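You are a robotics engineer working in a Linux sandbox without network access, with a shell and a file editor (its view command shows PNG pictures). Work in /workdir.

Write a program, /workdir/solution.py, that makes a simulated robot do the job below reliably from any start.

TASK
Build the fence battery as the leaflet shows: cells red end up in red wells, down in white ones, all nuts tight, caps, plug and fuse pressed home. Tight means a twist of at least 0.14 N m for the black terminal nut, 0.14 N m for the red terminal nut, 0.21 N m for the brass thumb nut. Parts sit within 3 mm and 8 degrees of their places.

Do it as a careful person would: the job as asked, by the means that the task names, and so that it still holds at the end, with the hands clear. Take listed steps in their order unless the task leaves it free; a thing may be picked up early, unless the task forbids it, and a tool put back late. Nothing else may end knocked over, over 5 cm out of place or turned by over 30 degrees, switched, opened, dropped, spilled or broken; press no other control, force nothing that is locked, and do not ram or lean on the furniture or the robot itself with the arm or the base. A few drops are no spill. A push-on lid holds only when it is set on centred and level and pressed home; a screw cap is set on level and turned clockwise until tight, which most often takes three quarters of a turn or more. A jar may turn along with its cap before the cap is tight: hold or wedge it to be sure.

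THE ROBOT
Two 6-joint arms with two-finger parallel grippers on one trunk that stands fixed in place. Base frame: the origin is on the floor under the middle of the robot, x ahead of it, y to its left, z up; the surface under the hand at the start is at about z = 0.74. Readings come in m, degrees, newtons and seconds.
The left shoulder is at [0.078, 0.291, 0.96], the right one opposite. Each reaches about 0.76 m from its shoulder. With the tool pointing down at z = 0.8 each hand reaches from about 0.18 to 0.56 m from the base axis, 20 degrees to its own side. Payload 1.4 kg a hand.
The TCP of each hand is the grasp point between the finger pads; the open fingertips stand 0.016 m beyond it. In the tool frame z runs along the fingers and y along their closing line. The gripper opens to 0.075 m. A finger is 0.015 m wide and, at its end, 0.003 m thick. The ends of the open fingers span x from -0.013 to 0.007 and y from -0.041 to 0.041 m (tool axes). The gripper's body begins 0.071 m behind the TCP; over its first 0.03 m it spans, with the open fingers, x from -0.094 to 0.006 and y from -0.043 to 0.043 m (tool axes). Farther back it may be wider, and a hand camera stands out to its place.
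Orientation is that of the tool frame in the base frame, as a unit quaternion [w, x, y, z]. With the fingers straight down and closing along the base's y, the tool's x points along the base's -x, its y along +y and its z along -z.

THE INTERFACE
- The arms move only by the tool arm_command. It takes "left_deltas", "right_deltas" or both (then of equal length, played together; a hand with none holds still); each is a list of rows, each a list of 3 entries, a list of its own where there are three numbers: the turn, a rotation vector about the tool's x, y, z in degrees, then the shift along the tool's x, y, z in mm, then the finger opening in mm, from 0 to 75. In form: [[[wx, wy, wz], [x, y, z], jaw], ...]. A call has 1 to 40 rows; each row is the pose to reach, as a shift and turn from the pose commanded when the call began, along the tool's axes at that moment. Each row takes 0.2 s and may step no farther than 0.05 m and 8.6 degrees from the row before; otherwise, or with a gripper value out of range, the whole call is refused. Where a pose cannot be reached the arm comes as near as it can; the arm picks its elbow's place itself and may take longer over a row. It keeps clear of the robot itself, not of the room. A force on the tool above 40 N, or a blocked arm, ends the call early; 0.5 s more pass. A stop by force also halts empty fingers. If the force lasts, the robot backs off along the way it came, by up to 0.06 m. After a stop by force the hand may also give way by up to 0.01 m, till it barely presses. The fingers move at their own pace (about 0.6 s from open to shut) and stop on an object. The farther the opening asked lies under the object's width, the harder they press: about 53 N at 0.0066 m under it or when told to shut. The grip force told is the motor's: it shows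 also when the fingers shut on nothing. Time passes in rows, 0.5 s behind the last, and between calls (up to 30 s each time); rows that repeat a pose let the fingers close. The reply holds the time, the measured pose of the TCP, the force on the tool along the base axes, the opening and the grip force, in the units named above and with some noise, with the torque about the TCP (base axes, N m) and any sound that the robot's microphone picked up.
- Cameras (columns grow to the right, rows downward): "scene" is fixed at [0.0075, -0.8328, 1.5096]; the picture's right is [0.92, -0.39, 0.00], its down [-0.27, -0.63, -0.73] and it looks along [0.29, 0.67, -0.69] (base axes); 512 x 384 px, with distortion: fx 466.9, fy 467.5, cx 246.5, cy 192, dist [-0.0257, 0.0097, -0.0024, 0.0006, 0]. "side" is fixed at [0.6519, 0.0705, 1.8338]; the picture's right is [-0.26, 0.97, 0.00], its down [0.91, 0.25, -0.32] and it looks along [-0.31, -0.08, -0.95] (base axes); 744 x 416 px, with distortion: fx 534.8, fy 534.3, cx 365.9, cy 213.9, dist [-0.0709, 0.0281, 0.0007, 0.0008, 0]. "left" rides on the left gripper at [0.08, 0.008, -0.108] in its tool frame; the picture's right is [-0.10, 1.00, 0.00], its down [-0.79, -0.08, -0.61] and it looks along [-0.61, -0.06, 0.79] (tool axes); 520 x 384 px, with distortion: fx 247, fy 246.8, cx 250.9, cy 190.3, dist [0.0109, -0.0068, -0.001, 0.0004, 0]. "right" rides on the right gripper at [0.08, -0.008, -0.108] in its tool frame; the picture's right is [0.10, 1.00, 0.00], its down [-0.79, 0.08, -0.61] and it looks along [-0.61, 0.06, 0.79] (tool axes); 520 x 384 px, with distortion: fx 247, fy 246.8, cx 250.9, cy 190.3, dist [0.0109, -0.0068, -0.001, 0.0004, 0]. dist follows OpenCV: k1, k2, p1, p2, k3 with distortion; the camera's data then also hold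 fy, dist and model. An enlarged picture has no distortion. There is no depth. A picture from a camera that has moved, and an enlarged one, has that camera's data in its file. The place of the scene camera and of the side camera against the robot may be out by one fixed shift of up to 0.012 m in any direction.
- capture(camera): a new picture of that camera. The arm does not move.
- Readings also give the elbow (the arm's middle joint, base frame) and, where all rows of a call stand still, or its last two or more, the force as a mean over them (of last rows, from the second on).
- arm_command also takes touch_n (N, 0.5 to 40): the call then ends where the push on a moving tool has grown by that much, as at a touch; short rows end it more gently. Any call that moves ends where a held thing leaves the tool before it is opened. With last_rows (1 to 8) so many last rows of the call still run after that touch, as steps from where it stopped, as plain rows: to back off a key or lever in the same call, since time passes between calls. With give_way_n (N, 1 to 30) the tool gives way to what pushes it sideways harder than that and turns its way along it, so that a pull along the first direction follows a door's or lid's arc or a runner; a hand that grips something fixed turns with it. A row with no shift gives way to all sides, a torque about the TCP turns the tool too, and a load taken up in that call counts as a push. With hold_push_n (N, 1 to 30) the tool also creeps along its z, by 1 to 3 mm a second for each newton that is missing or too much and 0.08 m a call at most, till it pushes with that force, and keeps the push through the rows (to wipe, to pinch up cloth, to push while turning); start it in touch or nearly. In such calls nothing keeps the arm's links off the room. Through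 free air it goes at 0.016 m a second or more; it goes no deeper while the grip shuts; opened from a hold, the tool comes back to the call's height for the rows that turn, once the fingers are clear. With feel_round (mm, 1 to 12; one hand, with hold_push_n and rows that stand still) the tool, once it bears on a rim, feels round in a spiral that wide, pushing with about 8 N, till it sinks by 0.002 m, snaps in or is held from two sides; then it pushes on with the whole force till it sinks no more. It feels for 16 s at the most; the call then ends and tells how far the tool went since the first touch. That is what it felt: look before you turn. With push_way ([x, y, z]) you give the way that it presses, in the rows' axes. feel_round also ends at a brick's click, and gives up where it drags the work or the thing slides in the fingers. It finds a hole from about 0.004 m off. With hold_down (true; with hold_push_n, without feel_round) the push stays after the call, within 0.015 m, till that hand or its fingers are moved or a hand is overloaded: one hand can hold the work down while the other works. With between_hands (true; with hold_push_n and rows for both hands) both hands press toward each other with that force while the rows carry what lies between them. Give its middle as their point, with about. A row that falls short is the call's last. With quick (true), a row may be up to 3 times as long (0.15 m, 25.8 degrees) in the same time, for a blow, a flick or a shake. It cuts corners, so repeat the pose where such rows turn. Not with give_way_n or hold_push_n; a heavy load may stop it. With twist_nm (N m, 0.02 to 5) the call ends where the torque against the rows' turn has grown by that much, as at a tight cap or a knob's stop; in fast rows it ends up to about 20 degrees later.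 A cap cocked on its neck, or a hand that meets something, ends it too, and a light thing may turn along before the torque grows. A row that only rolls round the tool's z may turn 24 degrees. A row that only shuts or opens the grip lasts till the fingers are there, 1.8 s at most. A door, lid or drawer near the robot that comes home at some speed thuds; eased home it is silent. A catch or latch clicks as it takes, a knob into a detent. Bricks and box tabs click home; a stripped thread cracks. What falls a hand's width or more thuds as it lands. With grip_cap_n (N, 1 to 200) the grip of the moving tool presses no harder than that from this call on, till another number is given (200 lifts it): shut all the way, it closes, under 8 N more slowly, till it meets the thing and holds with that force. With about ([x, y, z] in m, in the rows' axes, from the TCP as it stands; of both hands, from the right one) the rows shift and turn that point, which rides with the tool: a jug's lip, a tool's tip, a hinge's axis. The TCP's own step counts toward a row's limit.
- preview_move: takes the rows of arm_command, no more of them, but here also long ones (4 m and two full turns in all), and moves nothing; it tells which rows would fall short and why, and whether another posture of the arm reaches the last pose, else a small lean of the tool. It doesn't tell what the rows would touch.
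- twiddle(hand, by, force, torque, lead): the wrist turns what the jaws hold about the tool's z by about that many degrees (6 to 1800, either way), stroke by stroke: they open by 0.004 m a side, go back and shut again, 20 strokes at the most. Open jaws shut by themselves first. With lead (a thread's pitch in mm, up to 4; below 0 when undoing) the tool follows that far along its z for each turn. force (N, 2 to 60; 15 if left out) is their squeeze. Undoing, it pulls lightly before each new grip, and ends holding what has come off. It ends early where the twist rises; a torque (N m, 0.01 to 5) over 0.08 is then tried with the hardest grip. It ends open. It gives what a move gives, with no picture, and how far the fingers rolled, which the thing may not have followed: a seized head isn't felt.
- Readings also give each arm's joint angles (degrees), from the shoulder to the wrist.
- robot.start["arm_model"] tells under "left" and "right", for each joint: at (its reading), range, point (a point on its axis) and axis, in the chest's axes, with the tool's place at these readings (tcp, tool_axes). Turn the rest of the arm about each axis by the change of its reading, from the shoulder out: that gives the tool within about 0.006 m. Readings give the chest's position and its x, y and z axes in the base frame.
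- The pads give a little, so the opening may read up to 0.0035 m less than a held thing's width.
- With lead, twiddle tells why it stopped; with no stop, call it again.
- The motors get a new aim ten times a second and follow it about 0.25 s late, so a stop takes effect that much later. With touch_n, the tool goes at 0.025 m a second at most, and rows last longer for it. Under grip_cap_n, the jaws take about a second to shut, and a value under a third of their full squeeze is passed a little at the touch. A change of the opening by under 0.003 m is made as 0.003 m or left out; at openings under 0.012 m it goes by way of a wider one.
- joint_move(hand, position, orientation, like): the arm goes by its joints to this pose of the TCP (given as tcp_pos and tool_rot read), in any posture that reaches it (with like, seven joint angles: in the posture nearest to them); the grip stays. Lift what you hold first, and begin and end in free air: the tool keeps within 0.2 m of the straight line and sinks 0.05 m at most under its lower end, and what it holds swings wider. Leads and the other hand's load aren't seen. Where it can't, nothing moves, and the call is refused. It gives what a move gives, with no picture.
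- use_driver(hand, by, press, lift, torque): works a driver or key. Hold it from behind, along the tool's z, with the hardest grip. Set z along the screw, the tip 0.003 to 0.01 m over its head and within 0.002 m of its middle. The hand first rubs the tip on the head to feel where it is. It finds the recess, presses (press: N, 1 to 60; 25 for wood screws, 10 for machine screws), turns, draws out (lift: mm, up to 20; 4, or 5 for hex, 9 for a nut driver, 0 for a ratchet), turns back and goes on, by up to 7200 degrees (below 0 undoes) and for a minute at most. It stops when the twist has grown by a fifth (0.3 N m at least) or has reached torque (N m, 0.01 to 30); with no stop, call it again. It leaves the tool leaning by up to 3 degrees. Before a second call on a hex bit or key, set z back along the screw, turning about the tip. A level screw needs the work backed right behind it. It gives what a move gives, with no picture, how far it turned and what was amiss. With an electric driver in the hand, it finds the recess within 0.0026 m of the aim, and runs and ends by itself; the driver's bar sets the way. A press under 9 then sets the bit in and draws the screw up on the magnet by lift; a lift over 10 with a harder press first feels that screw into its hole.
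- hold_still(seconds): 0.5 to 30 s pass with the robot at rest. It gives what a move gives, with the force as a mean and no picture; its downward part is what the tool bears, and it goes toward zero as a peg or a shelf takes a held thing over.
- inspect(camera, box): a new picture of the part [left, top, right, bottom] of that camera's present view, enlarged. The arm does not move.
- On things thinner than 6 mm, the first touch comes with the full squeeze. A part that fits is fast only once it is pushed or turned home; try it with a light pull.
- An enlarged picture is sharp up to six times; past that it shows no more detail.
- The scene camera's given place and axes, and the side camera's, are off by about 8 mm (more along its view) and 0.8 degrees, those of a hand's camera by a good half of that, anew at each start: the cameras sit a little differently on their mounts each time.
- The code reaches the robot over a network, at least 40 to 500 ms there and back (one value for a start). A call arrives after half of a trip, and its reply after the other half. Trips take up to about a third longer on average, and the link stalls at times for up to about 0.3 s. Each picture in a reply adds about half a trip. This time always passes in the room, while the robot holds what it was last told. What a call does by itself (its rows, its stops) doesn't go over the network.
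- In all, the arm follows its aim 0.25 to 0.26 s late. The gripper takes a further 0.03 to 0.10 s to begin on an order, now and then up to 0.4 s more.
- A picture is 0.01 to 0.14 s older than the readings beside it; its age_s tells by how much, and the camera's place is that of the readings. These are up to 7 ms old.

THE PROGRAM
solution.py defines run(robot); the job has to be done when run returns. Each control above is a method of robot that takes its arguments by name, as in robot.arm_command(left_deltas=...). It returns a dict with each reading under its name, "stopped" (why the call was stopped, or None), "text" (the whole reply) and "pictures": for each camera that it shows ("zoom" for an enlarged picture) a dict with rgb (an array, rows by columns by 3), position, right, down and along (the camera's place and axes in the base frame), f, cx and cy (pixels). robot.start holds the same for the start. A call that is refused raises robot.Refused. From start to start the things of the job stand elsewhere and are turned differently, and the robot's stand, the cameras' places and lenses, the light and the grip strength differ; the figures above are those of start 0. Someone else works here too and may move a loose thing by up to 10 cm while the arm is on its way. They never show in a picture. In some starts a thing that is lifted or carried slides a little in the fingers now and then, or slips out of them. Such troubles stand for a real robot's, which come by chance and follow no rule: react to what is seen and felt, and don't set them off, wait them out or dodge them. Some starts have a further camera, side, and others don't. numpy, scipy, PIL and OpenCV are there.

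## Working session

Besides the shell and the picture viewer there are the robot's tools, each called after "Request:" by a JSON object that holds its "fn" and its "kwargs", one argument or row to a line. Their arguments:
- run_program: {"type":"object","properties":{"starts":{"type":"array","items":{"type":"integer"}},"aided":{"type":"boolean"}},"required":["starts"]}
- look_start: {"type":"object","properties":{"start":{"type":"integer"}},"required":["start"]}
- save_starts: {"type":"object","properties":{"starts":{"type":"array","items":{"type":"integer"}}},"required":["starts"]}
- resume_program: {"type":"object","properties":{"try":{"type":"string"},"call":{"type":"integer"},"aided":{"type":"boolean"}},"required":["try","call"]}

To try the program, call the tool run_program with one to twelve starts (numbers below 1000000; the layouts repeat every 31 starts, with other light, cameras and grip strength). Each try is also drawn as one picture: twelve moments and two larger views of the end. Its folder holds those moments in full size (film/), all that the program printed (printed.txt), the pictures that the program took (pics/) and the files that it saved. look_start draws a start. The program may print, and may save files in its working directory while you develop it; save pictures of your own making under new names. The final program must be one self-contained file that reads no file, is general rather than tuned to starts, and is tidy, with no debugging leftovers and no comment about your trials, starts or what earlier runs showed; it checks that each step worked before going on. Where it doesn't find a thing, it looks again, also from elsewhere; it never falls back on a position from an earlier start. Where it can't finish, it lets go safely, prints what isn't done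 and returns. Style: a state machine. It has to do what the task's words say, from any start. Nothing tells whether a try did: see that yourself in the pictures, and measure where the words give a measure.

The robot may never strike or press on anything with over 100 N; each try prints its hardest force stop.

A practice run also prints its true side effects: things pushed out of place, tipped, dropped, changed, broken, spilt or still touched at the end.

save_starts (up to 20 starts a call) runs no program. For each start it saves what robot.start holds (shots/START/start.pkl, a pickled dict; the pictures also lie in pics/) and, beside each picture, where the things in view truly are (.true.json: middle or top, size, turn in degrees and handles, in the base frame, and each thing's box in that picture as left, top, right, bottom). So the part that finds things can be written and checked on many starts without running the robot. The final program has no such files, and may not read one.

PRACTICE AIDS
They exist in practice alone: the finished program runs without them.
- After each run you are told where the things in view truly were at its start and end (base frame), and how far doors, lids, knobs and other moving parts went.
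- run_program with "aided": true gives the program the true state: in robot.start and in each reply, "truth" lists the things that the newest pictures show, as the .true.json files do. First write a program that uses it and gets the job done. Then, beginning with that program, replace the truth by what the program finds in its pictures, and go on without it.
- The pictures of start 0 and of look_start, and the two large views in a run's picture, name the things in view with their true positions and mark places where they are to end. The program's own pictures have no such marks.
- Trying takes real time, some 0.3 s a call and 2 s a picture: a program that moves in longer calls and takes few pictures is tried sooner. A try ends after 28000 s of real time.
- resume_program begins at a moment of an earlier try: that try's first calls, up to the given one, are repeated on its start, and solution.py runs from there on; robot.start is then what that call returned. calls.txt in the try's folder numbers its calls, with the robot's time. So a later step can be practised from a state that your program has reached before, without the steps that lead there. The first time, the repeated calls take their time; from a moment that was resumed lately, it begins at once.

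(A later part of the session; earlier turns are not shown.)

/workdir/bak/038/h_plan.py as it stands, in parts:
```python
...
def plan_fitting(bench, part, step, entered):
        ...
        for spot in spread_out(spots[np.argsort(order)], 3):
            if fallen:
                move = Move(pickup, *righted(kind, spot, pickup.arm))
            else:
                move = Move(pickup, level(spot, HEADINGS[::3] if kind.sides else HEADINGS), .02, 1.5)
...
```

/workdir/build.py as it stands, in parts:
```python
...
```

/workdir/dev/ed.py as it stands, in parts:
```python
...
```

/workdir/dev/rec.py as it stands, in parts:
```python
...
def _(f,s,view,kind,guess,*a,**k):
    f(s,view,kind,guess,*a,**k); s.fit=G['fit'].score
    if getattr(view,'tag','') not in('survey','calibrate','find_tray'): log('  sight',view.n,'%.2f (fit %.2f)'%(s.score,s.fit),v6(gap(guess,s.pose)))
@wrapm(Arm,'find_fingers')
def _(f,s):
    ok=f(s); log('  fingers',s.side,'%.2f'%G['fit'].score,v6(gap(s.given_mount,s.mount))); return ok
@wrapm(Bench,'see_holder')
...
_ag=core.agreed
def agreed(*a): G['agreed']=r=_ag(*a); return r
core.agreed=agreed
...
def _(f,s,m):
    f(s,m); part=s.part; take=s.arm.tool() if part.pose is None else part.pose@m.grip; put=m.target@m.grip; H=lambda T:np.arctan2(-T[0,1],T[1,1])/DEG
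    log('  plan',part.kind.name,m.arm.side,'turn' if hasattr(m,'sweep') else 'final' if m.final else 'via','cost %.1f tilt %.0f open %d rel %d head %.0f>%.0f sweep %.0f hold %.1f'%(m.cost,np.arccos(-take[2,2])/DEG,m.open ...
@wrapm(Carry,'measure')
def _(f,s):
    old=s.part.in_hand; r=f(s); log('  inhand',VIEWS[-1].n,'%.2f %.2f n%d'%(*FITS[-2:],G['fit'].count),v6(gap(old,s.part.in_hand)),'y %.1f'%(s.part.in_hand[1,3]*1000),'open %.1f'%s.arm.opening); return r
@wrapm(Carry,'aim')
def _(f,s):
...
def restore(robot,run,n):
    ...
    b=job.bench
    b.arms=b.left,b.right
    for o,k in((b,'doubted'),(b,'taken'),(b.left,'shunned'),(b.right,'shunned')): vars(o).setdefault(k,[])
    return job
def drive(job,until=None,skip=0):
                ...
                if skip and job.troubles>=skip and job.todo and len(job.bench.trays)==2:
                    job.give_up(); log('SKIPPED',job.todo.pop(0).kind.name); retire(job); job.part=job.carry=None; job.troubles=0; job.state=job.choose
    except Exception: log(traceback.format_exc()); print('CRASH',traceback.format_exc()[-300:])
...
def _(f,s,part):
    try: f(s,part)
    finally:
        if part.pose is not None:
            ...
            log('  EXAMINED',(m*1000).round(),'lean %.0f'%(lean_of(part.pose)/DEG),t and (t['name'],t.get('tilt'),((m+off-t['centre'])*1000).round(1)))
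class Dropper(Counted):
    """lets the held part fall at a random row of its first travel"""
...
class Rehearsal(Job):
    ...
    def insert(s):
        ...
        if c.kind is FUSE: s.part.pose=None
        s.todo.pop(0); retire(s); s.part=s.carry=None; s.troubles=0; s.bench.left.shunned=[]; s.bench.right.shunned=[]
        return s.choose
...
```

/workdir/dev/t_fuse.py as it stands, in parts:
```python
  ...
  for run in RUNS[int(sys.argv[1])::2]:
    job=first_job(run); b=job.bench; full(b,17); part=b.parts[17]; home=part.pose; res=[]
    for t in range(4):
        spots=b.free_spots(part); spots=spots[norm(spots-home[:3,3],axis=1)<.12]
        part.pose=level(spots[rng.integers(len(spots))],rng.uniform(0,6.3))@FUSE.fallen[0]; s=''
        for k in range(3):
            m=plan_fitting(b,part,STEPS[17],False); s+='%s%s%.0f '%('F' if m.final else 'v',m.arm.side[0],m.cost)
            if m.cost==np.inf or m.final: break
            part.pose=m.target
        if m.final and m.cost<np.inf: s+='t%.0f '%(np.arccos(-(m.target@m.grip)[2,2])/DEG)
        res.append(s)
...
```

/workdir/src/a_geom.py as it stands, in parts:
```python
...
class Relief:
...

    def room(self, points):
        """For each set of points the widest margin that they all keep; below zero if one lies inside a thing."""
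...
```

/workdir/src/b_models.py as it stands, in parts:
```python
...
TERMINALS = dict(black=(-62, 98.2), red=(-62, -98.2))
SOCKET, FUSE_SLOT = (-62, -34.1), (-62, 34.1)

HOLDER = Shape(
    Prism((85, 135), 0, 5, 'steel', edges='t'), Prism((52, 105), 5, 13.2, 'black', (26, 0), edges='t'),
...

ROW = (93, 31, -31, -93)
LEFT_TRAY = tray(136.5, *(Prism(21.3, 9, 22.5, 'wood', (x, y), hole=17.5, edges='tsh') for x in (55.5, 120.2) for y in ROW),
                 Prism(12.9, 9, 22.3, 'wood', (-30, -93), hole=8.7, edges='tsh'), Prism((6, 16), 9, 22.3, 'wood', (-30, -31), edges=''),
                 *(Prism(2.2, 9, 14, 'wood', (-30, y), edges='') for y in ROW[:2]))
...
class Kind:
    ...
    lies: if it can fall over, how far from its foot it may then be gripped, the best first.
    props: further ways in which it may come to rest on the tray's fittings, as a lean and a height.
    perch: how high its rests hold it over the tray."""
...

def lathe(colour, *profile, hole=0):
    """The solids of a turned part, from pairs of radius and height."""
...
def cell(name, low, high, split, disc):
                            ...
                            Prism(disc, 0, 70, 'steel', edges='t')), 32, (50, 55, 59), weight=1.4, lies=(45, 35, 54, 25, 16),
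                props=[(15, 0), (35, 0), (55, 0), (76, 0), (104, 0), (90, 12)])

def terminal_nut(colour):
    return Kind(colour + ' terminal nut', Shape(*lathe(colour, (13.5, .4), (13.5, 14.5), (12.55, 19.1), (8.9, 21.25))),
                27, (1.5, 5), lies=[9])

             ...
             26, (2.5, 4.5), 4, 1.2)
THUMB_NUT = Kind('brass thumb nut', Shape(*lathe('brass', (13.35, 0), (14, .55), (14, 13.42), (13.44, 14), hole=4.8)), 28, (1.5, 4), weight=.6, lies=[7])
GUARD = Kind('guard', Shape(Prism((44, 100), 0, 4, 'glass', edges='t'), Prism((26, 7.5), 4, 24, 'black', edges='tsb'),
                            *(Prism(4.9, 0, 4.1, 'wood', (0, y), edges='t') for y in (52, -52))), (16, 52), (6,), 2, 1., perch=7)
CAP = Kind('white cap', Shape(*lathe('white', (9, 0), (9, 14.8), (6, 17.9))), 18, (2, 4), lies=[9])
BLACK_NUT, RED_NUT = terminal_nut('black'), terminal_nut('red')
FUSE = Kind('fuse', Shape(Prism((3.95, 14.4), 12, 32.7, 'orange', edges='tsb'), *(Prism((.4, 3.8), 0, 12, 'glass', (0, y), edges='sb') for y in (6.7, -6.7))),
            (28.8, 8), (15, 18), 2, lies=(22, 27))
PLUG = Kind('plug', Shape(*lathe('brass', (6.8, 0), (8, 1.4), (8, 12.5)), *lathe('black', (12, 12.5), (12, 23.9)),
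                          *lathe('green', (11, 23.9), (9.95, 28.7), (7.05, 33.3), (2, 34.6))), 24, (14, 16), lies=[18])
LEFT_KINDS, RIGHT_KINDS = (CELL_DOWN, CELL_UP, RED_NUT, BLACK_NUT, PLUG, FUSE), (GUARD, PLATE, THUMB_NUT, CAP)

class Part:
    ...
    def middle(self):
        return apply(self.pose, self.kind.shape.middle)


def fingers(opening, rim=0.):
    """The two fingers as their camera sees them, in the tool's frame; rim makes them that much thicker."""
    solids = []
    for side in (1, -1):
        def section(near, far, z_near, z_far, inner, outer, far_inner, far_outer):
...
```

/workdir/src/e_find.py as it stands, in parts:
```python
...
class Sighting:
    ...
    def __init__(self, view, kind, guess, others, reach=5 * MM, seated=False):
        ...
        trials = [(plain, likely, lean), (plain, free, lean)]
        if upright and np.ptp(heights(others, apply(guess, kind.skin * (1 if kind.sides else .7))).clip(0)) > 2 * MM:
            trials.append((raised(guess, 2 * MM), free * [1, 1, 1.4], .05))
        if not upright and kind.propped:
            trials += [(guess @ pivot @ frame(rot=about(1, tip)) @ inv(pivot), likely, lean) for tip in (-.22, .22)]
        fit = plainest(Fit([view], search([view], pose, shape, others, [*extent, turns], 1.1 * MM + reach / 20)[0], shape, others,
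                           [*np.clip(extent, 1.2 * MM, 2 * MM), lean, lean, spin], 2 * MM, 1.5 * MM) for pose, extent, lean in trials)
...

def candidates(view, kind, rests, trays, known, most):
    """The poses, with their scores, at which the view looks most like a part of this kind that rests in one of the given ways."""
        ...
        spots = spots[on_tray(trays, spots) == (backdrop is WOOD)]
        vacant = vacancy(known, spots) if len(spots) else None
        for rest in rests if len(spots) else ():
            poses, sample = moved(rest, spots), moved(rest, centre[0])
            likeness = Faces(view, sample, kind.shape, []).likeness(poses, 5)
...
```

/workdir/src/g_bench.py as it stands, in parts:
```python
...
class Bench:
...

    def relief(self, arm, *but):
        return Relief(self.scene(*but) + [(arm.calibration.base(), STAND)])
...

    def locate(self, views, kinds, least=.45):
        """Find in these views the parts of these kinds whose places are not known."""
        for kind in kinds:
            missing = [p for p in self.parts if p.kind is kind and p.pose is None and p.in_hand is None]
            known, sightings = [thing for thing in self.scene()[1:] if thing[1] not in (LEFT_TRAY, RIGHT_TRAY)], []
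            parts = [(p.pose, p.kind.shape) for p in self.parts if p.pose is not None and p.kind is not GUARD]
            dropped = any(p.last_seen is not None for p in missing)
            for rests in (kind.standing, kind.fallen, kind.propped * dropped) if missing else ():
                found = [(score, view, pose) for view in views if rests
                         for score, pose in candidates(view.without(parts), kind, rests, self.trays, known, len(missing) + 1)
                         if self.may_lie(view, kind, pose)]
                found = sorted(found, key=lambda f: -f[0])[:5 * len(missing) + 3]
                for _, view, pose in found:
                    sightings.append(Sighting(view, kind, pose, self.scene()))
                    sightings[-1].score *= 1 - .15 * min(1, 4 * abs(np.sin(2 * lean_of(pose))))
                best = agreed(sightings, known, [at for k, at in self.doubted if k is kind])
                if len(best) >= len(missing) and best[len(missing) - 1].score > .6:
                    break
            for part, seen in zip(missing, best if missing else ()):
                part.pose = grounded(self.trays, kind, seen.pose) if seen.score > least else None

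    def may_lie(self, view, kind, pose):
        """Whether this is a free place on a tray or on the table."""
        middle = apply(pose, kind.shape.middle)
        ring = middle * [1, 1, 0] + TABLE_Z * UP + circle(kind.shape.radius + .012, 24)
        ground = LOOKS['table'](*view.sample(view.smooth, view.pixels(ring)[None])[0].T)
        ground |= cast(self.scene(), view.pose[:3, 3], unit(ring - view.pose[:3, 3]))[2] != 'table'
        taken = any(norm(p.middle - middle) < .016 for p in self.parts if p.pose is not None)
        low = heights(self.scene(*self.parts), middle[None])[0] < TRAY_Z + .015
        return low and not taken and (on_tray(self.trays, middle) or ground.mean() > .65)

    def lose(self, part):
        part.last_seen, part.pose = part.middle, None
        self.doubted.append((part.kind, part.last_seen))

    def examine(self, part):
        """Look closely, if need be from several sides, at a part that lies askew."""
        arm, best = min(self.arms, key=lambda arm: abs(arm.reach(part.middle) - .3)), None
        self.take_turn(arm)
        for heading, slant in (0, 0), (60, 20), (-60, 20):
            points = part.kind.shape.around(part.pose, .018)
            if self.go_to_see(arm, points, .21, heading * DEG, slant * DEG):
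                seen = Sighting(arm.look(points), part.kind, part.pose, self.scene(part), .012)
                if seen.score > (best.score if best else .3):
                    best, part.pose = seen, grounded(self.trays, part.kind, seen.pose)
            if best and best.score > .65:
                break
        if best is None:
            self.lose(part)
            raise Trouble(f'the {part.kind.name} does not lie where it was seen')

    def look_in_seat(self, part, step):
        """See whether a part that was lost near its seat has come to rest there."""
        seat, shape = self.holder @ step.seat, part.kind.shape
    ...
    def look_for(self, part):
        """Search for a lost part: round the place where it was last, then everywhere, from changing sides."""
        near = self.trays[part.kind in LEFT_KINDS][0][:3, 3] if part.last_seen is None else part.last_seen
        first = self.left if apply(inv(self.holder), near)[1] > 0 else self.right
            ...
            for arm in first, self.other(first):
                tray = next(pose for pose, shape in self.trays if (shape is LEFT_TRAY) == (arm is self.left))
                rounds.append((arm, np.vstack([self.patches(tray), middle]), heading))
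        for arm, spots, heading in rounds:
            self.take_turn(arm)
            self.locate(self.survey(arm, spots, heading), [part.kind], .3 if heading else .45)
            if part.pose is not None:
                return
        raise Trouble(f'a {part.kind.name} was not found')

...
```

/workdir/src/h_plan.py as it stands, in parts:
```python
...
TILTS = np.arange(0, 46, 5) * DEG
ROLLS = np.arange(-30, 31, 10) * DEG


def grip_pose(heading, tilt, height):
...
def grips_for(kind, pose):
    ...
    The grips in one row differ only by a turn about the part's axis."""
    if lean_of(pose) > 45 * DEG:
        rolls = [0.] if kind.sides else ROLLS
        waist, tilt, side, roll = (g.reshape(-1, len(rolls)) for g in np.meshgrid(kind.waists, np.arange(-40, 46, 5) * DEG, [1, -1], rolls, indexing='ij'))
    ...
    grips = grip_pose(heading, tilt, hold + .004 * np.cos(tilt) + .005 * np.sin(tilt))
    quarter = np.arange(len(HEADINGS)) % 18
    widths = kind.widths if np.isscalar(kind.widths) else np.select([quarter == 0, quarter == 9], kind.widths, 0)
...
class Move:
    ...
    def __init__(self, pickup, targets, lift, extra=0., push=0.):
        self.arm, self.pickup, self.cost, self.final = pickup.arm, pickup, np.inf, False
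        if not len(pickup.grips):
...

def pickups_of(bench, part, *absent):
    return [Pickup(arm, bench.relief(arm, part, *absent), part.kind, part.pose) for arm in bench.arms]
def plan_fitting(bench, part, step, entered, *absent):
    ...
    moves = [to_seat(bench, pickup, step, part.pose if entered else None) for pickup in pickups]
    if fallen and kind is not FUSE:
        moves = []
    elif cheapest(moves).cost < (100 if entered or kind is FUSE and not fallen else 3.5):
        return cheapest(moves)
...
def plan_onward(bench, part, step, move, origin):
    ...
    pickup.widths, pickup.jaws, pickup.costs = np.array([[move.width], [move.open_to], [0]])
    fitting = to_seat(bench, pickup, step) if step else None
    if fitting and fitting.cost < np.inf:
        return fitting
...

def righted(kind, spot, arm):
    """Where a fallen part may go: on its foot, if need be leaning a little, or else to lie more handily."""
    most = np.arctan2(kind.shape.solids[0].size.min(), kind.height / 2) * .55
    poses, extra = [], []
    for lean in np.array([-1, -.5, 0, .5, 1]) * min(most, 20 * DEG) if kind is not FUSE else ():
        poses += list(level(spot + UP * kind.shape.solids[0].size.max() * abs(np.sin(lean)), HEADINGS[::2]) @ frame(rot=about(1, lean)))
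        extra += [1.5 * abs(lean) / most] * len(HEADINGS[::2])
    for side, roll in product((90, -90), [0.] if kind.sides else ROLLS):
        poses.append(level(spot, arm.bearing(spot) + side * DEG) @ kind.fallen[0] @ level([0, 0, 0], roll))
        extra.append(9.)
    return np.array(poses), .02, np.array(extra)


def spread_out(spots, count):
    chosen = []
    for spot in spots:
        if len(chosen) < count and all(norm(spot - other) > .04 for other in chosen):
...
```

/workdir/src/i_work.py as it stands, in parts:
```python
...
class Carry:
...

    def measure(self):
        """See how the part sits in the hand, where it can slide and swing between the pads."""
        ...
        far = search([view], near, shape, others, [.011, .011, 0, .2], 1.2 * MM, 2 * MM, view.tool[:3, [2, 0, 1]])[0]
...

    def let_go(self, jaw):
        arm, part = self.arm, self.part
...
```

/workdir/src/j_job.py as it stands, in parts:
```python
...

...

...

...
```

```bash
cd /workdir; cp -r src bak/043; cd dev; python3 - <<'E'
from ed import *
# ---- models
between('src/b_models.py',"    props: further ways","def lathe(",'''    props: further ways in which it may come to rest after a fall, as a lean and a roll about its axis.
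    perch: how high its rests hold it over the tray."""

    def __init__(self, name, shape, widths, holds, sides=0, weight=0., lies=(), props=(), perch=0.):
        self.name, self.shape, self.widths, self.holds = name, shape, widths, np.array(holds) * MM
        self.sides, self.weight, self.height = sides, weight, shape.corners[:, 2].max()
        self.skin = np.vstack([shape.corners] + [p for solid in shape.solids for p, _ in solid.outline(UP, 6 * MM)])
        turns = np.arange(0, 360 / sides, 10) * DEG if sides else [0.]
        self.standing = [level(perch * MM * UP, yaw) for yaw in turns]
        self.waists = np.array(lies) * MM
        self.fallen = self.leaning(90) if lies else []
        self.propped = [pose for prop in props for pose in self.leaning(*np.ravel(prop))]

    def rest(self, lean, roll=0):
        """The pose in which it rests with its middle over the origin, leaning toward x."""
        pose = frame(rot=about(1, lean * DEG) @ about(2, roll * DEG)) @ frame(-self.shape.middle)
        return raised(pose, -apply(pose, self.shape.corners)[:, 2].min())

    def leaning(self, lean, roll=0):
        """The poses in which it leans that far, in all directions that look different."""
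        step = 15 if self.sides or 30 < lean < 150 else 360 if lean == 180 else 45
        return list(level([0, 0, 0], np.arange(0, 360, step) * DEG) @ self.rest(lean, roll))


''')
sub('src/b_models.py',"props=[(15, 0), (35, 0), (55, 0), (76, 0), (104, 0), (90, 12)])","props=(15, 35, 55, 76, 104))")
sub('src/b_models.py',"27, (1.5, 5), lies=[9])","27, (1.5, 5), lies=[9], props=(16, 65, 115, 155, 180))")
sub('src/b_models.py',"28, (1.5, 4), weight=.6, lies=[7])","28, (1.5, 4),\n                 weight=.6, lies=[7], props=(16, 35, 65))")
sub('src/b_models.py',"18, (2, 4), lies=[9])","18, (2, 4), lies=[9], props=(20, 60, 120, 180))")
sub('src/b_models.py',"2, lies=(22, 27))","2, lies=(22, 27), props=(35, 65, 115, 180, (90, -90)))")
sub('src/b_models.py',"24, (14, 16), lies=[18])","24, (14, 16),\n            lies=[18], props=(20, 45, 68, 112, 135, 160))")
sub('src/b_models.py',"Prism((6, 16), 9, 22.3, 'wood', (-30, -31), edges=''),","FUSE_STAND,")
sub('src/b_models.py',"ROW = (93, 31, -31, -93)\n","ROW = (93, 31, -31, -93)\nFUSE_STAND = Prism((6, 16), 9, 22.3, 'wood', (-30, -31), edges='')\n")
sub('src/b_models.py',"SOCKET, FUSE_SLOT = (-62, -34.1), (-62, 34.1)\n","SOCKET, FUSE_SLOT = (-62, -34.1), (-62, 34.1)\nLEDGES = TABLE_Z + np.array([13, 21, 34, 48, 88, 120]) * MM\n")
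# ---- relief
between('src/a_geom.py',"    def room(self, points):",None,'''    def at(self, points):
        """The heights at the spots of these points, for each margin."""
        cell = np.clip(np.rint((points[..., :2] - self.CORNER) / MM).astype(int), 0, np.array(self.CELLS[::-1]) - 1)
        return TABLE_Z + self.maps[:, cell[..., 1], cell[..., 0]] * MM

    def room(self, points):
        """For each set of points the widest margin that they all keep; below zero if one lies inside a thing."""
        return np.r_[-MM, self.MARGINS][(self.at(points) < points[..., 2]).all(-1).sum(0)]

''')
# ---- finding
sub('src/e_find.py',"""        if upright and np.ptp(heights(others, apply(guess, kind.skin * (1 if kind.sides else .7))).clip(0)) > 2 * MM:
            trials.append((raised(guess, 2 * MM), free * [1, 1, 1.4], .05))
        if not upright and kind.propped:
            trials += [(guess @ pivot @ frame(rot=about(1, tip)) @ inv(pivot), likely, lean) for tip in (-.22, .22)]
""","""        if not upright:
            trials += [(guess @ pivot @ frame(rot=about(1, tip)) @ inv(pivot), likely, lean) for tip in (-.22, .22)]
        elif lean_of(guess) > 8 * DEG:
            trials.append((guess, free, .08))
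        elif np.ptp(heights(others, apply(guess, kind.skin * (1 if kind.sides else .7))).clip(0)) > 2 * MM:
            trials.append((raised(guess, 2 * MM), free * [1, 1, 1.4], .05))
""")
between('src/e_find.py',"def candidates(","        vacant = vacancy(",'''def footholds(view, uv, rise, trays, ledges):
    """The spots on the trays, and those elsewhere, over which these pixels show a point that high up.

    ledges: the relief of the things on which a part may have landed, if any."""
    wood, other = (view.ground(uv, z + rise) - rise * UP for z in (TRAY_Z, TABLE_Z))
    other = [other[~on_tray(trays, other)]]
    for z in LEDGES if ledges else ():
        spots = view.ground(uv, z + rise) - rise * UP
        other.append(spots[(np.abs(ledges.at(spots) - z) < 3 * MM).any(0)])
    return wood[on_tray(trays, wood)], np.vstack(other)


def candidates(view, kind, rests, trays, known, ledges, most):
    """The poses, with their scores, at which the view looks most like a part of this kind that rests in one of the given ways."""
    size = np.array(view.rgb.shape[1::-1])
    centre = view.ground(size / 2, TRAY_Z + kind.height / 2)[0] - kind.height / 2 * UP
    stride = max(3, 2.5 * MM * view.f / norm(centre - view.pose[:3, 3]))
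    grid = np.stack(np.meshgrid(*(np.arange(stride, n, stride) for n in size)), -1).reshape(-1, 2)
    main = max(kind.shape.solids, key=lambda solid: solid.colour in LOOKS and np.ptp(solid.corners(), axis=0).prod())
    tint = LOOKS[main.colour](*np.moveaxis(view.smooth, -1, 0)).astype(np.float32)
    grid = grid[view.sample(cv2.blur(tint, (int(8 * stride),) * 2), grid[None])[0] > .08]
    found = []
    for backdrop, spots in zip((WOOD, TABLE), footholds(view, grid, kind.height / 2, trays, ledges)):
''')
sub('src/e_find.py',"moved(rest, centre[0])","moved(rest, centre)")
# ---- bench
between('src/g_bench.py',"    def locate(","    def lose(",'''    def locate(self, views, kinds, least=.45):
        """Find in these views the parts of these kinds whose places are not known."""
        for kind in kinds:
            missing = [p for p in self.parts if p.kind is kind and p.pose is None and p.in_hand is None]
            known, sightings = [thing for thing in self.scene()[1:] if thing[1] not in (LEFT_TRAY, RIGHT_TRAY)], []
            rounds = [(kind.standing, None), (kind.fallen, None)]
            if any(p.last_seen is not None for p in missing):
                rounds.append((kind.standing + kind.fallen + kind.propped, Relief(self.scene())))
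            for rests, ledges in rounds if missing else ():
                parts = [(p.pose, p.kind.shape) for p in self.parts
                         if p.pose is not None and p.kind is not GUARD and (p.kind is kind or not (ledges and p.fitted))]
                found = [(score, view, pose) for view in views if rests
                         for score, pose in candidates(view.without(parts), kind, rests, self.trays, known, ledges, len(missing) + 1)
                         if self.may_lie(view, kind, pose)]
                found = sorted(found, key=lambda f: -f[0])[:5 * len(missing) + 3]
                for _, view, pose in found:
                    sightings.append(Sighting(view, kind, pose, self.scene()))
                    sightings[-1].score *= 1 - .15 * min(1, 4 * abs(np.sin(2 * lean_of(pose))))
                best = agreed(sightings, known, [at for k, at in self.doubted if k is kind])
                if len(best) >= len(missing) and best[len(missing) - 1].score > .6:
                    break
            for part, seen in zip(missing, best if missing else ()):
                part.pose = grounded(self.trays, kind, seen.pose) if seen.score > least else None

    def may_lie(self, view, kind, pose):
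        """Whether this is a free place on a tray, on the holder or on the table."""
        middle = apply(pose, kind.shape.middle)
        ring = middle * [1, 1, 0] + TABLE_Z * UP + circle(kind.shape.radius + .012, 24)
        ground = LOOKS['table'](*view.sample(view.smooth, view.pixels(ring)[None])[0].T)
        ground |= cast(self.scene(), view.pose[:3, 3], unit(ring - view.pose[:3, 3]))[2] != 'table'
        taken = any(norm(p.middle - middle) < .016 for p in self.parts if p.pose is not None)
        above = heights(self.scene(*self.parts), middle[None])[0] < max(middle[2], TRAY_Z + .015)
        return above and not taken and (on_tray(self.trays, middle) or ground.mean() > .65)

''')
between('src/g_bench.py',"    def examine(","    def look_in_seat(",'''    def examine(self, part):
        """Look closely from several sides at a part that may lie in any way; True if it is there."""
        kind, others, views = part.kind, self.scene(part), []
        arm, points = min(self.arms, key=lambda arm: abs(arm.reach(part.middle) - .3)), kind.shape.around(part.pose, .02)
        self.take_turn(arm)
        for heading, slant in (0, 0), (60, 25), (-60, 25):
            if self.go_to_see(arm, points, .21, heading * DEG, slant * DEG):
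                views.append(arm.look(points))
        foot = np.r_[part.middle[:2], apply(part.pose, kind.shape.corners)[:, 2].min()]
        guesses = [part.pose] + [moved(rest, foot) for rest in kind.standing + kind.fallen + kind.propped]
        score, pose = best_rest(views, kind, guesses, others)
        if score > .33:
            part.pose = grounded(self.trays, kind, pose)
        else:
            self.lose(part)
        return part.pose is not None

''')
sub('src/g_bench.py',"""            self.locate(self.survey(arm, spots, heading), [part.kind], .3 if heading else .45)
            if part.pose is not None:
                return
""","""            views = self.survey(arm, spots, heading)
            for _ in range(3):
                self.locate(views, [part.kind], .3 if heading or spots is close else .4)
                if part.pose is None:
                    break
                if not part.kind.fallen or self.examine(part):
                    return
            part.last_seen = near
""")
sub('src/e_find.py',"def agreed(",'''def best_rest(views, kind, guesses, others):
    """The pose near one of the guesses on which some close views agree best, and how clear it is to them."""
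    found = [search(views, guess, kind.shape, others, [.015, .015, .012, 0], 3 * MM) for guess in guesses]
    found = sorted(found, key=lambda f: -f[1])[:20]
    found.sort(key=lambda f: -f[1] * sum(Faces(view, f[0], kind.shape, others).likeness(f[0][None])[0] for view in views))
    poses = []
    for pose, _ in found:
        if len(poses) < 4 and all(norm((pose - other)[:3, (1, 2) if kind.sides else 2]) > .3 for other in poses):
            poses.append(pose)
    trials = [sorted((Sighting(view, kind, pose, others) for view in views), key=lambda s: -s.score) for pose in poses]
    best = max(trials, key=lambda seen: sum(s.score for s in seen))
    return (np.mean([s.score for s in best[:2]]), best[0].pose) if views else (0., None)


def agreed(''')
# ---- planning
between('src/h_plan.py',"    if lean_of(pose) > 45 * DEG:\n        rolls","    quarter =",'''    if 45 * DEG < lean_of(pose) < 140 * DEG:
        rolls = np.array([0, 90]) * DEG if kind.sides else ROLLS
        waist, tilt, side, roll = (g.reshape(-1, len(rolls)) for g in np.meshgrid(kind.waists, np.arange(-40, 46, 5) * DEG, [1, -1], rolls, indexing='ij'))
        grips = grip_pose((1 - side) * np.pi / 2 + roll, tilt + side * np.pi / 2, waist)
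        depth = apply(grips, FINGERTIP + np.outer([-5, 7], [MM, 0, 0]))[..., 0].max(-1)
        grips[..., 0, 3] -= np.maximum(0, depth + 1.2 * MM - kind.shape.corners[:, 0].max()) * (roll == 0)
        return grips, kind.widths + 0 * tilt, .5 * np.abs(tilt) + 3 * np.abs(roll) * (not kind.sides) + 40 * np.abs(waist - kind.waists[0])
    hold, tilt, heading = (g.reshape(-1, len(HEADINGS)) for g in np.meshgrid(kind.holds, TILTS, HEADINGS, indexing='ij'))
    grips = grip_pose(heading, tilt, hold + .004 * np.cos(tilt) + .005 * np.sin(tilt))
    if lean_of(pose) > 90 * DEG:
        grips = frame(kind.height * UP, DOWNWARD) @ grips
''')
sub('src/h_plan.py',"self.arm, self.pickup, self.cost, self.final = pickup.arm, pickup, np.inf, False","self.arm, self.pickup, self.cost, self.final, self.swing = pickup.arm, pickup, np.inf, False, False")
sub('src/h_plan.py',"def pickups_of(",'''def to_stand(bench, pickup):
    """The best move that brings the blades of a fallen fuse aslant against either side of its stand on the tray."""
    stand = bench.tray_of(bench.left) @ level([*FUSE_STAND.at, FUSE_STAND.z1 - 5 * MM], np.array([0, np.pi]))
    move = Move(pickup, stand @ frame([FUSE_STAND.size[0], 0, 0], about(1, SLANT)), .03)
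    move.swing = True
    return move


def pickups_of(''')
sub('src/h_plan.py',"ROLLS = np.arange(-30, 31, 10) * DEG\n","ROLLS = np.arange(-30, 31, 10) * DEG\nSLANT = 45 * DEG\n")
sub('src/h_plan.py',"""    if fallen and kind is not FUSE:
        moves = []
    elif cheapest(moves).cost < (100 if entered or kind is FUSE and not fallen else 3.5):""","""    if fallen:
        moves = [to_stand(bench, pickup) for pickup in pickups if kind is FUSE]
    elif cheapest(moves).cost < (100 if entered or kind is FUSE else 3.5):""")
sub('src/h_plan.py',"""    fitting = to_seat(bench, pickup, step) if step else None
""","""    fitting = step and (to_stand(bench, pickup) if part.kind is FUSE and abs(part.slant) > 33 * DEG else to_seat(bench, pickup, step))
""")
between('src/h_plan.py',"def righted(","def spread_out(",'''def righted(kind, spot, arm):
    """Where a fallen part may go: on its foot, if need be leaning a little, or else to lie more handily.

    A fuse cannot stand; from its narrow edge it is tipped so far that it comes to lie flat."""
    most = np.arctan2(kind.shape.solids[0].size.min(), kind.height / 2) * .55
    poses, extra = [], []
    for lean in np.array([-1, -.5, 0, .5, 1]) * min(most, 20 * DEG) if kind is not FUSE else ():
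        poses += list(level(spot + UP * kind.shape.solids[0].size.max() * abs(np.sin(lean)), HEADINGS[::2]) @ frame(rot=about(1, lean)))
        extra += [1.5 * abs(lean) / most] * len(HEADINGS[::2])
    for side, lean, roll in product((90, -90), (90, 102), (0, 180, -60) if kind is FUSE else HEADINGS / DEG):
        poses.append(level(spot, arm.bearing(spot) + side * DEG) @ kind.rest(lean, roll))
        extra.append(9 + (lean > 90))
    return np.array(poses), .02, np.array(extra)


''')
sub('src/b_models.py',"""        return apply(self.pose, self.kind.shape.middle)
""","""        return apply(self.pose, self.kind.shape.middle)

    @property
    def slant(self):
        \"\"\"How far it is swung out of line with the fingers that hold it.\"\"\"
        return np.arctan2(-self.in_hand[0, 2], -self.in_hand[2, 2])
""")
sub('src/g_bench.py',"                tray = next(pose for pose, shape in self.trays if (shape is LEFT_TRAY) == (arm is self.left))\n                rounds.append((arm, np.vstack([self.patches(tray), middle]), heading))","                rounds.append((arm, np.vstack([self.patches(self.tray_of(arm)), middle]), heading))")
sub('src/g_bench.py',"near = self.trays[part.kind in LEFT_KINDS][0][:3, 3] if","near = self.tray_of(self.left if part.kind in LEFT_KINDS else self.right)[:3, 3] if")
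sub('src/g_bench.py',"    def relief(self, arm","    def tray_of(self, arm):\n        return self.trays[arm is self.left][0]\n\n    def relief(self, arm")
# ---- work
between('src/i_work.py',"    def measure(self):","        spread = [2 * MM, MM",'''    def swung(self, angle):
        """How the part would sit in the hand after swinging between the pads."""
        pads = frame([0, 0, .012])
        return pads @ frame(rot=about(1, angle)) @ inv(pads) @ self.part.in_hand

    def measure(self, swings=(0.,)):
        """See how the part sits in the hand, where it can slide and swing between the pads."""
        shape, others = self.kind.shape, self.bench.scene()
        view = self.arm.look(shape.around(self.held(), 8 * MM + .01 * np.ptp(swings)))
        view.riders = view.riders[:1]
        near, closing = view.tool @ self.part.in_hand, view.tool[:3, 1]
        far = max((search([view], view.tool @ self.swung(angle), shape, others, [.011, .011, 0, .2], 1.2 * MM, 2 * MM, view.tool[:3, [2, 0, 1]])
                   for angle in swings), key=lambda found: found[1])[0]
''')
sub('src/i_work.py',"    def let_go(self, jaw):",'''    def straighten(self):
        """Swing a fuse into line with the fingers: hold it lightly and bring it upright with its blades against its stand."""
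        arm, part, shares = self.arm, self.part, np.linspace(0, 1, 16)
        self.bring(.025)
        self.measure()
        arm.settle(self.tool_for(moved(self.target, self.target[:3, 2] * [6, 6, 0] * MM)), 1.5 * MM, 3)
        arm.set_jaw(0, 5, grip_cap_n=5)
        in_hand = self.swung(-part.slant * shares)
        arm.shake(list(arm.solve(self.target @ frame(rot=about(1, -SLANT * shares)) @ inv(in_hand))[0]))
        arm.set_jaw(0, 5, grip_cap_n=200)
        part.in_hand = in_hand[-1]
        self.lift()
        self.measure(np.arange(-60, 61, 15) * DEG)

    def let_go(self, jaw):''')
# ---- job
sub('src/j_job.py',"""        if askew(part.pose):
            bench.examine(part)
""","""        if askew(part.pose) and not bench.examine(part):
            raise Trouble(f'the {part.kind.name} does not lie where it was seen')
""")
sub('src/j_job.py',"""        carry.measure()
        return self.insert if carry.move.final else self.set_down

    def set_down(self):
        self.carry.set_down()
        return self.choose
""","""        carry.measure()
        return self.onward

    def onward(self):
        move = self.carry.move
        self.detours += not move.final
        return self.insert if move.final else self.give_up if self.detours > self.PATIENCE else self.straighten if move.swing else self.set_down

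    def set_down(self):
        self.carry.set_down()
        return self.choose

    def straighten(self):
        self.carry.straighten()
        self.carry.go_on(True)
        return self.onward
""")
sub('src/j_job.py',"""        return self.insert if carry.move.final else self.set_down

    def give_up""","""        return self.onward

    def give_up""")
sub('src/j_job.py',"self.bench, self.todo, self.troubles = Bench(robot), list(STEPS), 0","self.bench, self.todo, self.troubles, self.detours = Bench(robot), list(STEPS), 0, 0")
sub('src/j_job.py',"self.part, self.troubles, self.bench.left.shunned, self.bench.right.shunned = None, 0, [], []","self.part, self.troubles, self.detours, self.bench.left.shunned, self.bench.right.shunned = None, 0, 0, [], []")
# ---- dev
sub('dev/rec.py',"def _(f,s):\n    old=s.part.in_hand; r=f(s);","def _(f,s,*a):\n    old=s.part.in_hand; r=f(s,*a);")
sub('dev/rec.py',"'open %.1f'%s.arm.opening); return r\n@wrapm(Carry,'aim')","'open %.1f slant %.0f'%(s.arm.opening,s.part.slant/DEG)); return r\n@wrapm(Carry,'aim')")
sub('dev/rec.py',"'final' if m.final else 'via'","'final' if m.final else 'via swing' if m.swing else 'via'")
sub('dev/rec.py',"    try: f(s,part)\n","    try: return f(s,part)\n")
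sub('dev/rec.py',"not in('survey','calibrate','find_tray')","not in('survey','calibrate','find_tray','examine')")
sub('dev/rec.py',"class Dropper(","_br=core.best_rest\ndef best_rest(views,kind,*a):\n    t=time.process_time(); r=_br(views,kind,*a); log('  rest',[v.n for v in views],'%.2f'%r[0],'cpu %.1f'%(time.process_time()-t))\n    for v in views: v.drawn[:]=[(r[1],kind.name,r[0])]\n    return r\ncore.best_rest=best_rest\nclass Dropper(")
sub('dev/rec.py',"job.part=job.carry=None; job.troubles=0;","job.part=job.carry=None; job.troubles=job.detours=0;")
sub('dev/rec.py',"s.part=s.carry=None; s.troubles=0;","s.part=s.carry=None; s.troubles=s.detours=0;")
sub('dev/rec.py',"    b.arms=b.left,b.right\n","    b.arms=b.left,b.right; vars(job).setdefault('detours',0)\n")
E
cd ..; python3 build.py; cat dev/t_find.py dev/t_lost.py; cd dev; sed -i 's/if m.cost==np.inf or m.final: break/if m.cost==np.inf or m.swing: break/; s/if m.final and/if m.swing and/; s/.F. if m.final/"S" if m.swing/; s/home=part.pose;/home=b.trays[1][0];/; s/@FUSE.fallen\[0\]/@FUSE.rest(*[(90,0),(90,0),(90,-90),(180,0)][t])/; s/part.pose=m.target/part.pose=level([*apply(m.target,FUSE.shape.middle)[:2],TRAY_Z],np.arctan2(m.target[1,2],m.target[0,2]))@FUSE.rest(90)/' t_fuse.py;  python3 t_fuse.py 0 & python3 t_fuse.py 1; wait
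```

```text
from t_hold import *
import time
for run in sys.argv[1:]:
    d,get=views_of(run); L=open(f'/workdir/runs/{run}/log.txt').read().split('\n')
    ck=int([l for l in L if l.startswith('== choose') or l.startswith('== approach')][2 if 0 else 1].split('call')[1].split()[0])
    job=job_at(run,ck); b=job.bench; old=[p.pose for p in b.parts]
    for p in b.parts: p.pose=None
    t=time.process_time()
    for side,kinds in(('right',RIGHT_KINDS),('left',LEFT_KINDS)):
        vs=[get(v.n) for v in d['views'] if v.side==side and v.tag in('survey','calibrate') and v.n<50]
        core.Bench.locate(b,[v for v in vs if v.tag=='survey'],kinds,.6); core.Bench.locate(b,vs,kinds)
    out=[]
    for p in b.parts:
        if p.pose is None: out.append(p.kind.name+' MISSING'); continue
        g=min((gap(o,p.pose) for o,q in zip(old,b.parts) if q.kind is p.kind and o is not None),key=lambda g:norm(g[:3]))
        if norm(g[:3])>.004: out.append(p.kind.name+str(rec.v6(g)[:3].round(1))+' at '+str((inv(b.trays[p.kind in LEFT_KINDS][0])@p.pose)[:3,3].__mul__(1000).round())+' lean %.0f'%(lean_of(p.pose)/DEG))
    print(run,[' '.join(l.split('scores')[1].split('(')[0].split()) for l in open('/tmp/log%d.txt'%os.getpid()) if 'scores' in l and l.split('scores')[1].strip()[:1] in '01'][-10:])
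    print(run,ck,'cpu %.0f'%(time.process_time()-t),out)
"""t_lost.py RUN ck first last : locate the lost part from those views"""
from t_hold import *
import time
run,ck=sys.argv[1],int(sys.argv[2]); d,get=views_of(run)
for rng in sys.argv[3:]:
    job=job_at(run,ck); b=job.bench; part=job.part; b.doubted=[x for x in b.doubted][:1]; t=time.process_time()
    vs=[get(i) for i in eval('np.r_['+rng+']')]
    core.Bench.locate(b,vs,[part.kind]); print(open('/tmp/log%d.txt'%os.getpid()).read().split('\n')[-3][:230],'cpu %.1f'%(time.process_time()-t))
    if part.pose is not None and len(sys.argv)==4:
        t=time.process_time(); m=plan_fitting(b,part,job.todo[0],False); print('cost',m.cost,time.process_time()-t)
        c=plan_clearing(b,part,job.todo[0],m.cost); print(c and (c[0].kind.name,c[0].middle,c[1].cost,c[1].arm.side,c[1].target[:3,3]),time.process_time()-t)
        while c:
            c[0].pose=c[1].target; m=plan_fitting(b,part,job.todo[0],False); print('cost',m.cost,m.arm.side,lean_of(m.target)/DEG if m.cost<99 else None)
            c=m.cost>6 and plan_clearing(b,part,job.todo[0],m.cost); print(c and (c[0].kind.name,c[0].middle,c[1].cost,c[1].arm.side,c[1].target[:3,3]),time.process_time()-t)
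038_start2 slot x 0.47 Sl0 t55 | Sl1 t55 | Sl1 t63 | vl12 Sl1 t45 
038_start8 slot x 0.38 Sl1 t5 | Sl1 t5 | vl10 Sl1 t45 | vl12 Sl1 t45 
038_start15 slot x 0.43 Sl0 t45 | Sl1 t5 | Sl1 t63 | vl13 Sl1 t45 
038_start20 slot x 0.37 Sl1 t45 | Sl0 t45 | vl10 Sl3 t45 | vr14 Sr1 t60 
038_start23 slot x 0.44 Sl1 t45 | Sl1 t0 | Sl3 t66 | vl12 Sl1 t45 
040_start7 slot x 0.41 Sl0 t45 | Sl2 t50 | Sl1 t63 | vl12 Sl1 t45 
040_start11 slot x 0.33 Sl1 t10 | Sr1 t40 | vr10 Sl0 t45 | vl13 Sl1 t45 
042_start14 slot x 0.38 Sl1 t45 | Sl1 t45 | vl10 Sl1 t50 | vl12 Sl1 t45 
038_start1 slot x 0.30 Sl0 t55 | Sr1 t55 | vl10 Sl1 t45 | vl14 Sl1 t45 
038_start4 slot x 0.43 Sl1 t10 | Sl1 t10 | vl10 Sl1 t45 | vl13 Sl1 t45 
038_start13 slot x 0.28 Sl0 t45 | Sl1 t15 | vr11 Sl0 t45 | vl13 Sl1 t45 
038_start16 slot x 0.35 Sl1 t45 | Sl1 t45 | vl10 Sl1 t45 | vl12 Sl1 t45 
038_start21 slot x 0.43 Sl1 t45 | Sl1 t5 | Sl1 t66 | vl12 Sl1 t45 
040_start6 slot x 0.30 Sl1 t40 | Sl1 t25 | vr10 Sr1 t45 | vl13 Sl1 t40 
040_start10 slot x 0.32 Sl1 t10 | Sr1 t40 | vl10 Sl1 t45 | vl13 Sr0 t55 
042_start12 slot x 0.38 Sl1 t45 | Sl1 t55 | vl10 Sl1 t45 | vl12 Sl1 t45 
042_start3 slot x 0.44 Sl0 t45 | Sl1 t40 | Sl2 t63 | vl12 Sl1 t45 Traceback (most recent call last):
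  File "/workdir/dev/t_fuse.py", line 8, in <module>
    job=first_job(run); b=job.bench; full(b,17); part=b.parts[17]; home=b.trays[1][0]; res=[]
                                                                        ~~~~~~~^^^
IndexError: list index out of range
```

```bash
cd /workdir/dev; python3 - <<'E'
from ed import *
sub('src/h_plan.py',"""    move = Move(pickup, stand @""","""    pickup = copy(pickup)
    pickup.costs = np.where(np.abs(pickup.grips[:, 1, 1]) > .9, pickup.costs + 1.5 * np.arccos(-pickup.grips[:, 2, 2]), np.inf)
    move = Move(pickup, stand @""")
E
cd ..; python3 build.py; cd dev; cat > t_lost.py <<'E'
"""t_lost.py RUN... : for each first search after a drop, locate the lost part from the recorded views; for each examine, redo it"""
from t_hold import *
import time,re
for run in sys.argv[1:]:
    d,get=views_of(run); L=open(f'/workdir/runs/{run}/log.txt').read().split('\n'); tags={v.n:v.tag for v in d['views']}; last=0
    for i,l in enumerate(L):
        m=re.match(r'  (inhand|sight|holder) (\d+)',l); last=int(m[2]) if m else last
        if l.startswith('DROP'):
            j=next((k for k in range(i,i+9) if L[k].startswith('== search')),None)
            if j is None: continue
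            job=job_at(run,int(L[j].split('call')[1].split()[0])); b=job.bench; part=job.part or [p for p in b.parts if p.pose is None][0]; t=time.process_time()
            first=next(n for n in range(last+1,last+9) if tags[n]=='survey'); vs=[get(n) for n in range(first,first+7)]
            core.Bench.locate(b,vs,[part.kind],.3); new=open('/tmp/log%d.txt'%os.getpid()).read().split('\n')[-3]
            old=next(x for x in L[j:] if 'scores' in x); f=lambda s:re.sub(r' +',' ',re.sub(r'array|[()\[\]]','',s.split('scores')[1]))
            a,c=f(old).split(),f(new).split(); diff=[x for x in range(len(a))]
            print(run[4:],first,part.kind.name[-8:],'old',*a[:2],'new',*c[:3],None if part.pose is None else ((apply(inv(b.holder),part.middle)*1000).round().astype(int).tolist(),round(lean_of(part.pose)/DEG)),'cpu %.0f'%(time.process_time()-t),flush=True)
E
python3 t_lost.py 042_start12 042_start3 > /tmp/a.txt 2>&1 & python3 t_lost.py 042_start14 042_start5; wait; cat /tmp/a.txt
```

```text
start14 54 nk plate old 0.99 0.31 new 0.96 0.32 4., ([-5, -241, 17], 0) cpu 3
start14 68 nk plate old 1.02 0.04 new 1.01 0.13 10., ([12, -365, 20], 10) cpu 3
start14 82 humb nut old 0.81 0.00 new 0.81 0.00 -86., ([-86, -208, 16], 0) cpu 1
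start14 102 humb nut old 0.98 0.30 new 0.97 0.31 -74., ([-74, -278, 14], 12) cpu 1
start14 116 guard old 1.14 0.10 new 1.13 0.18 0.04 ([91, -300, 27], 0) cpu 3
start14 131 hite cap old 1.17 0.31 new 1.17 0.32 -85., ([-52, -313, 18], 0) cpu 1
start14 145 hite cap old 1.18 0.16 new 1.17 0.17 0.13 ([24, -314, 18], 0) cpu 1
start14 159 inal nut old 1.16 0.18 new 1.15 0.09 0.05 ([-12, 323, 19], 0) cpu 1
start14 173 inal nut old 1.11 0.14 new 1.11 0.14 0.11 ([-18, 281, 19], 0) cpu 1
start14 187 fuse old 1.01 0.60 new 1.05 0.60 0.19 ([-48, 257, 19], 110) cpu 4
start14 210 plug old 0.31 0.03 new 0.85 0.02 0.02 ([-20, 221, 24], 126) cpu 4
start5 127 nk plate old 0.99 0.73 new 0.98 0.76 27., ([28, -379, 23], 8) cpu 3
start5 141 humb nut old 1.11 0.33 new 1.10 0.34 -73., ([-73, -202, 16], 0) cpu 1
start5 164 humb nut old 1.09 0.40 new 1.08 0.40 -48., ([-48, -263, 16], 5) cpu 1
start5 178 guard old 1.09 0.08 new 1.09 0.13 127., ([127, -330, 31], 1) cpu 4
start5 192 hite cap old 0.81 0.22 new 0.82 0.20 0.18 ([-7, -297, 18], 0) cpu 1
start5 206 hite cap old 0.64 0.26 new 0.63 0.26 0.25 ([36, -382, 18], 0) cpu 1
start5 239 inal nut old 1.02 88., new 1.02 88., 340., ([88, 340, 19], 0) cpu 0
start5 253 inal nut old 0.93 0.13 new 0.93 0.13 0.13 ([95, 370, 19], 0) cpu 1
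start5 267 fuse old 0.68 0.39 new 0.66 0.38 0.12 ([43, 257, 25], 0) cpu 2
start5 282 plug old 0.83 -27., new 0.82 -27., 193., ([-27, 193, 26], 0) cpu 1
start12 54 nk plate old 1.03 0.25 new 1.03 0.23 79., ([71, -235, 20], 10) cpu 4
start12 68 nk plate old 1.09 0.08 new 1.08 0.18 0.11 ([79, -358, 17], 0) cpu 3
start12 82 humb nut old 1.05 0.14 new 1.04 0.08 0.00 ([-28, -203, 16], 0) cpu 1
start12 96 humb nut old 1.13 0.11 new 1.12 0.10 -37., ([-37, -257, 16], 0) cpu 1
start12 110 guard old 1.12 0.08 new 1.12 0.09 0.04 ([186, -297, 28], 0) cpu 4
start12 125 hite cap old 0.81 0.23 new 0.80 0.22 0.20 ([17, -327, 18], 0) cpu 1
start12 147 hite cap old 0.73 0.24 new 0.73 0.29 0.01 ([30, -288, 18], 0) cpu 1
start12 161 inal nut old 0.98 0.16 new 0.97 0.10 0.04 ([2, 320, 19], 0) cpu 1
start12 175 inal nut old 1.00 0.13 new 0.96 0.13 0.10 ([3, 396, 19], 0) cpu 1
start12 189 fuse old 0.40 0.32 new 0.58 0.34 0.24 ([-23, 273, 23], 33) cpu 23
start12 355 plug old 1.03 0.26 new 1.03 0.14 0.09 ([-119, 142, 12], 90) cpu 4
start3 54 nk plate old 1.07 0.28 new 1.07 0.11 0.06 ([48, -238, 17], 0) cpu 3
start3 68 nk plate old 0.70 0.10 new 0.87 0.10 58., ([59, -361, 21], 9) cpu 4
start3 82 humb nut old 1.07 0.00 new 1.06 0.00 -33., ([-34, -204, 16], 0) cpu 1
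start3 96 humb nut old 1.08 0.09 new 1.06 0.05 -25., ([-23, -268, 15], 17) cpu 1
start3 110 guard old 1.13 0.32 new 1.12 0.39 0.06 ([155, -300, 29], 0) cpu 5
start3 124 hite cap old 1.08 0.16 new 1.08 0.13 0.12 ([-24, -365, 18], 0) cpu 1
start3 138 hite cap old 1.14 0.16 new 1.14 0.24 0.16 ([-4, -447, 9], 0) cpu 1
start3 152 inal nut old 0.60 0.13 new 0.61 0.12 27., ([27, 333, 19], 0) cpu 1
start3 190 inal nut old 1.07 0.11 new 1.08 0.13 0.09 ([-15, 301, 19], 0) cpu 1
start3 204 fuse old 0.73 0.16 new 0.68 0.12 0.12 ([22, 272, 25], 0) cpu 2
start3 225 plug old 0.83 -8., new 0.84 -6., 209., ([-5, 209, 23], 4) cpu 1
```

```bash
cd /workdir/dev; cat > t_col.py <<'E'
from t_hold import *
import glob
for run in sorted(glob.glob('/workdir/runs/03[68]_start*')+glob.glob('/workdir/runs/04[012]_start*')):
    run=os.path.basename(run)
    try: d,get=views_of(run)
    except Exception: continue
    F,W=[],[]
    for v in d['views']:
        for pose,n,sc in v.drawn[:1]:
            if n=='fuse' and sc>.5 and v.tag in('sight','survey','examine') and pose[2,3]<.77:
                w=get(v.n); f=Faces(w,pose,FUSE.shape,[]); uv=w.pixels(apply(pose,f.points[f.paint=='orange']))
                if len(uv)<5: continue
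                F.append(w.sample(w.smooth,uv[None])[0])
                ring=w.pixels(pose[:3,3]+np.vstack([circle(r,30) for r in(.034,.04)])); W.append(w.sample(w.smooth,ring[None])[0])
    if F:
        F,W=np.vstack(F),np.vstack(W); q=lambda a,p:' '.join('%.2f'%x for x in np.quantile(a,p))
        print(run,len(F),'fuse r/g',q(F[:,0]/F[:,1],[.1,.25,.5]),'r/b',q(F[:,0]/(F[:,2]+1),[.1,.25,.5]),'| wood r/g',q(W[:,0]/W[:,1],[.5,.9]),'r/b',q(W[:,0]/(W[:,2]+1),[.5,.9]))
E
python3 t_col.py
```

```text
036_start0 139 fuse r/g 1.47 1.85 1.95 r/b 2.26 4.64 8.09 | wood r/g 1.26 1.36 r/b 1.79 2.02
036_start3 274 fuse r/g 1.74 1.98 2.23 r/b 2.83 4.76 14.97 | wood r/g 1.33 1.38 r/b 2.04 2.18
036_start5 551 fuse r/g 1.94 2.04 2.15 r/b 4.04 6.38 9.54 | wood r/g 1.36 1.45 r/b 2.09 2.28
036_start9 281 fuse r/g 1.88 2.01 2.21 r/b 3.97 5.93 12.52 | wood r/g 1.30 1.41 r/b 1.85 2.20
038_start1 112 fuse r/g 1.92 1.99 2.03 r/b 5.20 6.72 7.25 | wood r/g 1.28 1.30 r/b 1.82 1.92
038_start13 124 fuse r/g 2.02 2.20 2.23 r/b 5.97 7.87 8.84 | wood r/g 1.32 1.41 r/b 2.02 2.28
038_start15 258 fuse r/g 1.67 1.90 1.96 r/b 3.03 5.93 7.87 | wood r/g 1.23 1.95 r/b 1.73 7.43
038_start16 266 fuse r/g 1.49 1.91 2.12 r/b 2.15 4.51 11.31 | wood r/g 1.30 1.48 r/b 1.89 2.32
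038_start2 260 fuse r/g 1.91 2.08 2.14 r/b 4.40 8.05 10.16 | wood r/g 1.32 2.13 r/b 1.95 10.13
038_start21 261 fuse r/g 1.66 2.22 2.32 r/b 2.35 7.47 15.22 | wood r/g 1.37 2.30 r/b 2.01 12.93
038_start23 261 fuse r/g 1.65 1.97 2.04 r/b 2.56 5.78 7.45 | wood r/g 1.26 2.01 r/b 1.70 7.30
038_start4 271 fuse r/g 1.38 1.88 2.11 r/b 1.84 3.91 9.30 | wood r/g 1.29 1.41 r/b 1.77 1.98
038_start8 272 fuse r/g 1.47 1.81 1.94 r/b 2.10 4.23 7.05 | wood r/g 1.22 1.64 r/b 1.66 3.04
042_start12 756 fuse r/g 1.22 1.78 2.23 r/b 1.39 2.52 3.87 | wood r/g 1.30 2.29 r/b 1.91 3.91
042_start14 869 fuse r/g 1.43 1.69 1.93 r/b 1.77 3.19 5.53 | wood r/g 1.25 1.29 r/b 1.72 1.80
042_start3 715 fuse r/g 1.53 1.88 2.01 r/b 2.38 4.38 6.51 | wood r/g 1.31 1.35 r/b 2.05 2.17
042_start5 540 fuse r/g 1.64 1.86 2.08 r/b 2.83 3.75 6.31 | wood r/g 1.33 1.52 r/b 2.03 2.33
```

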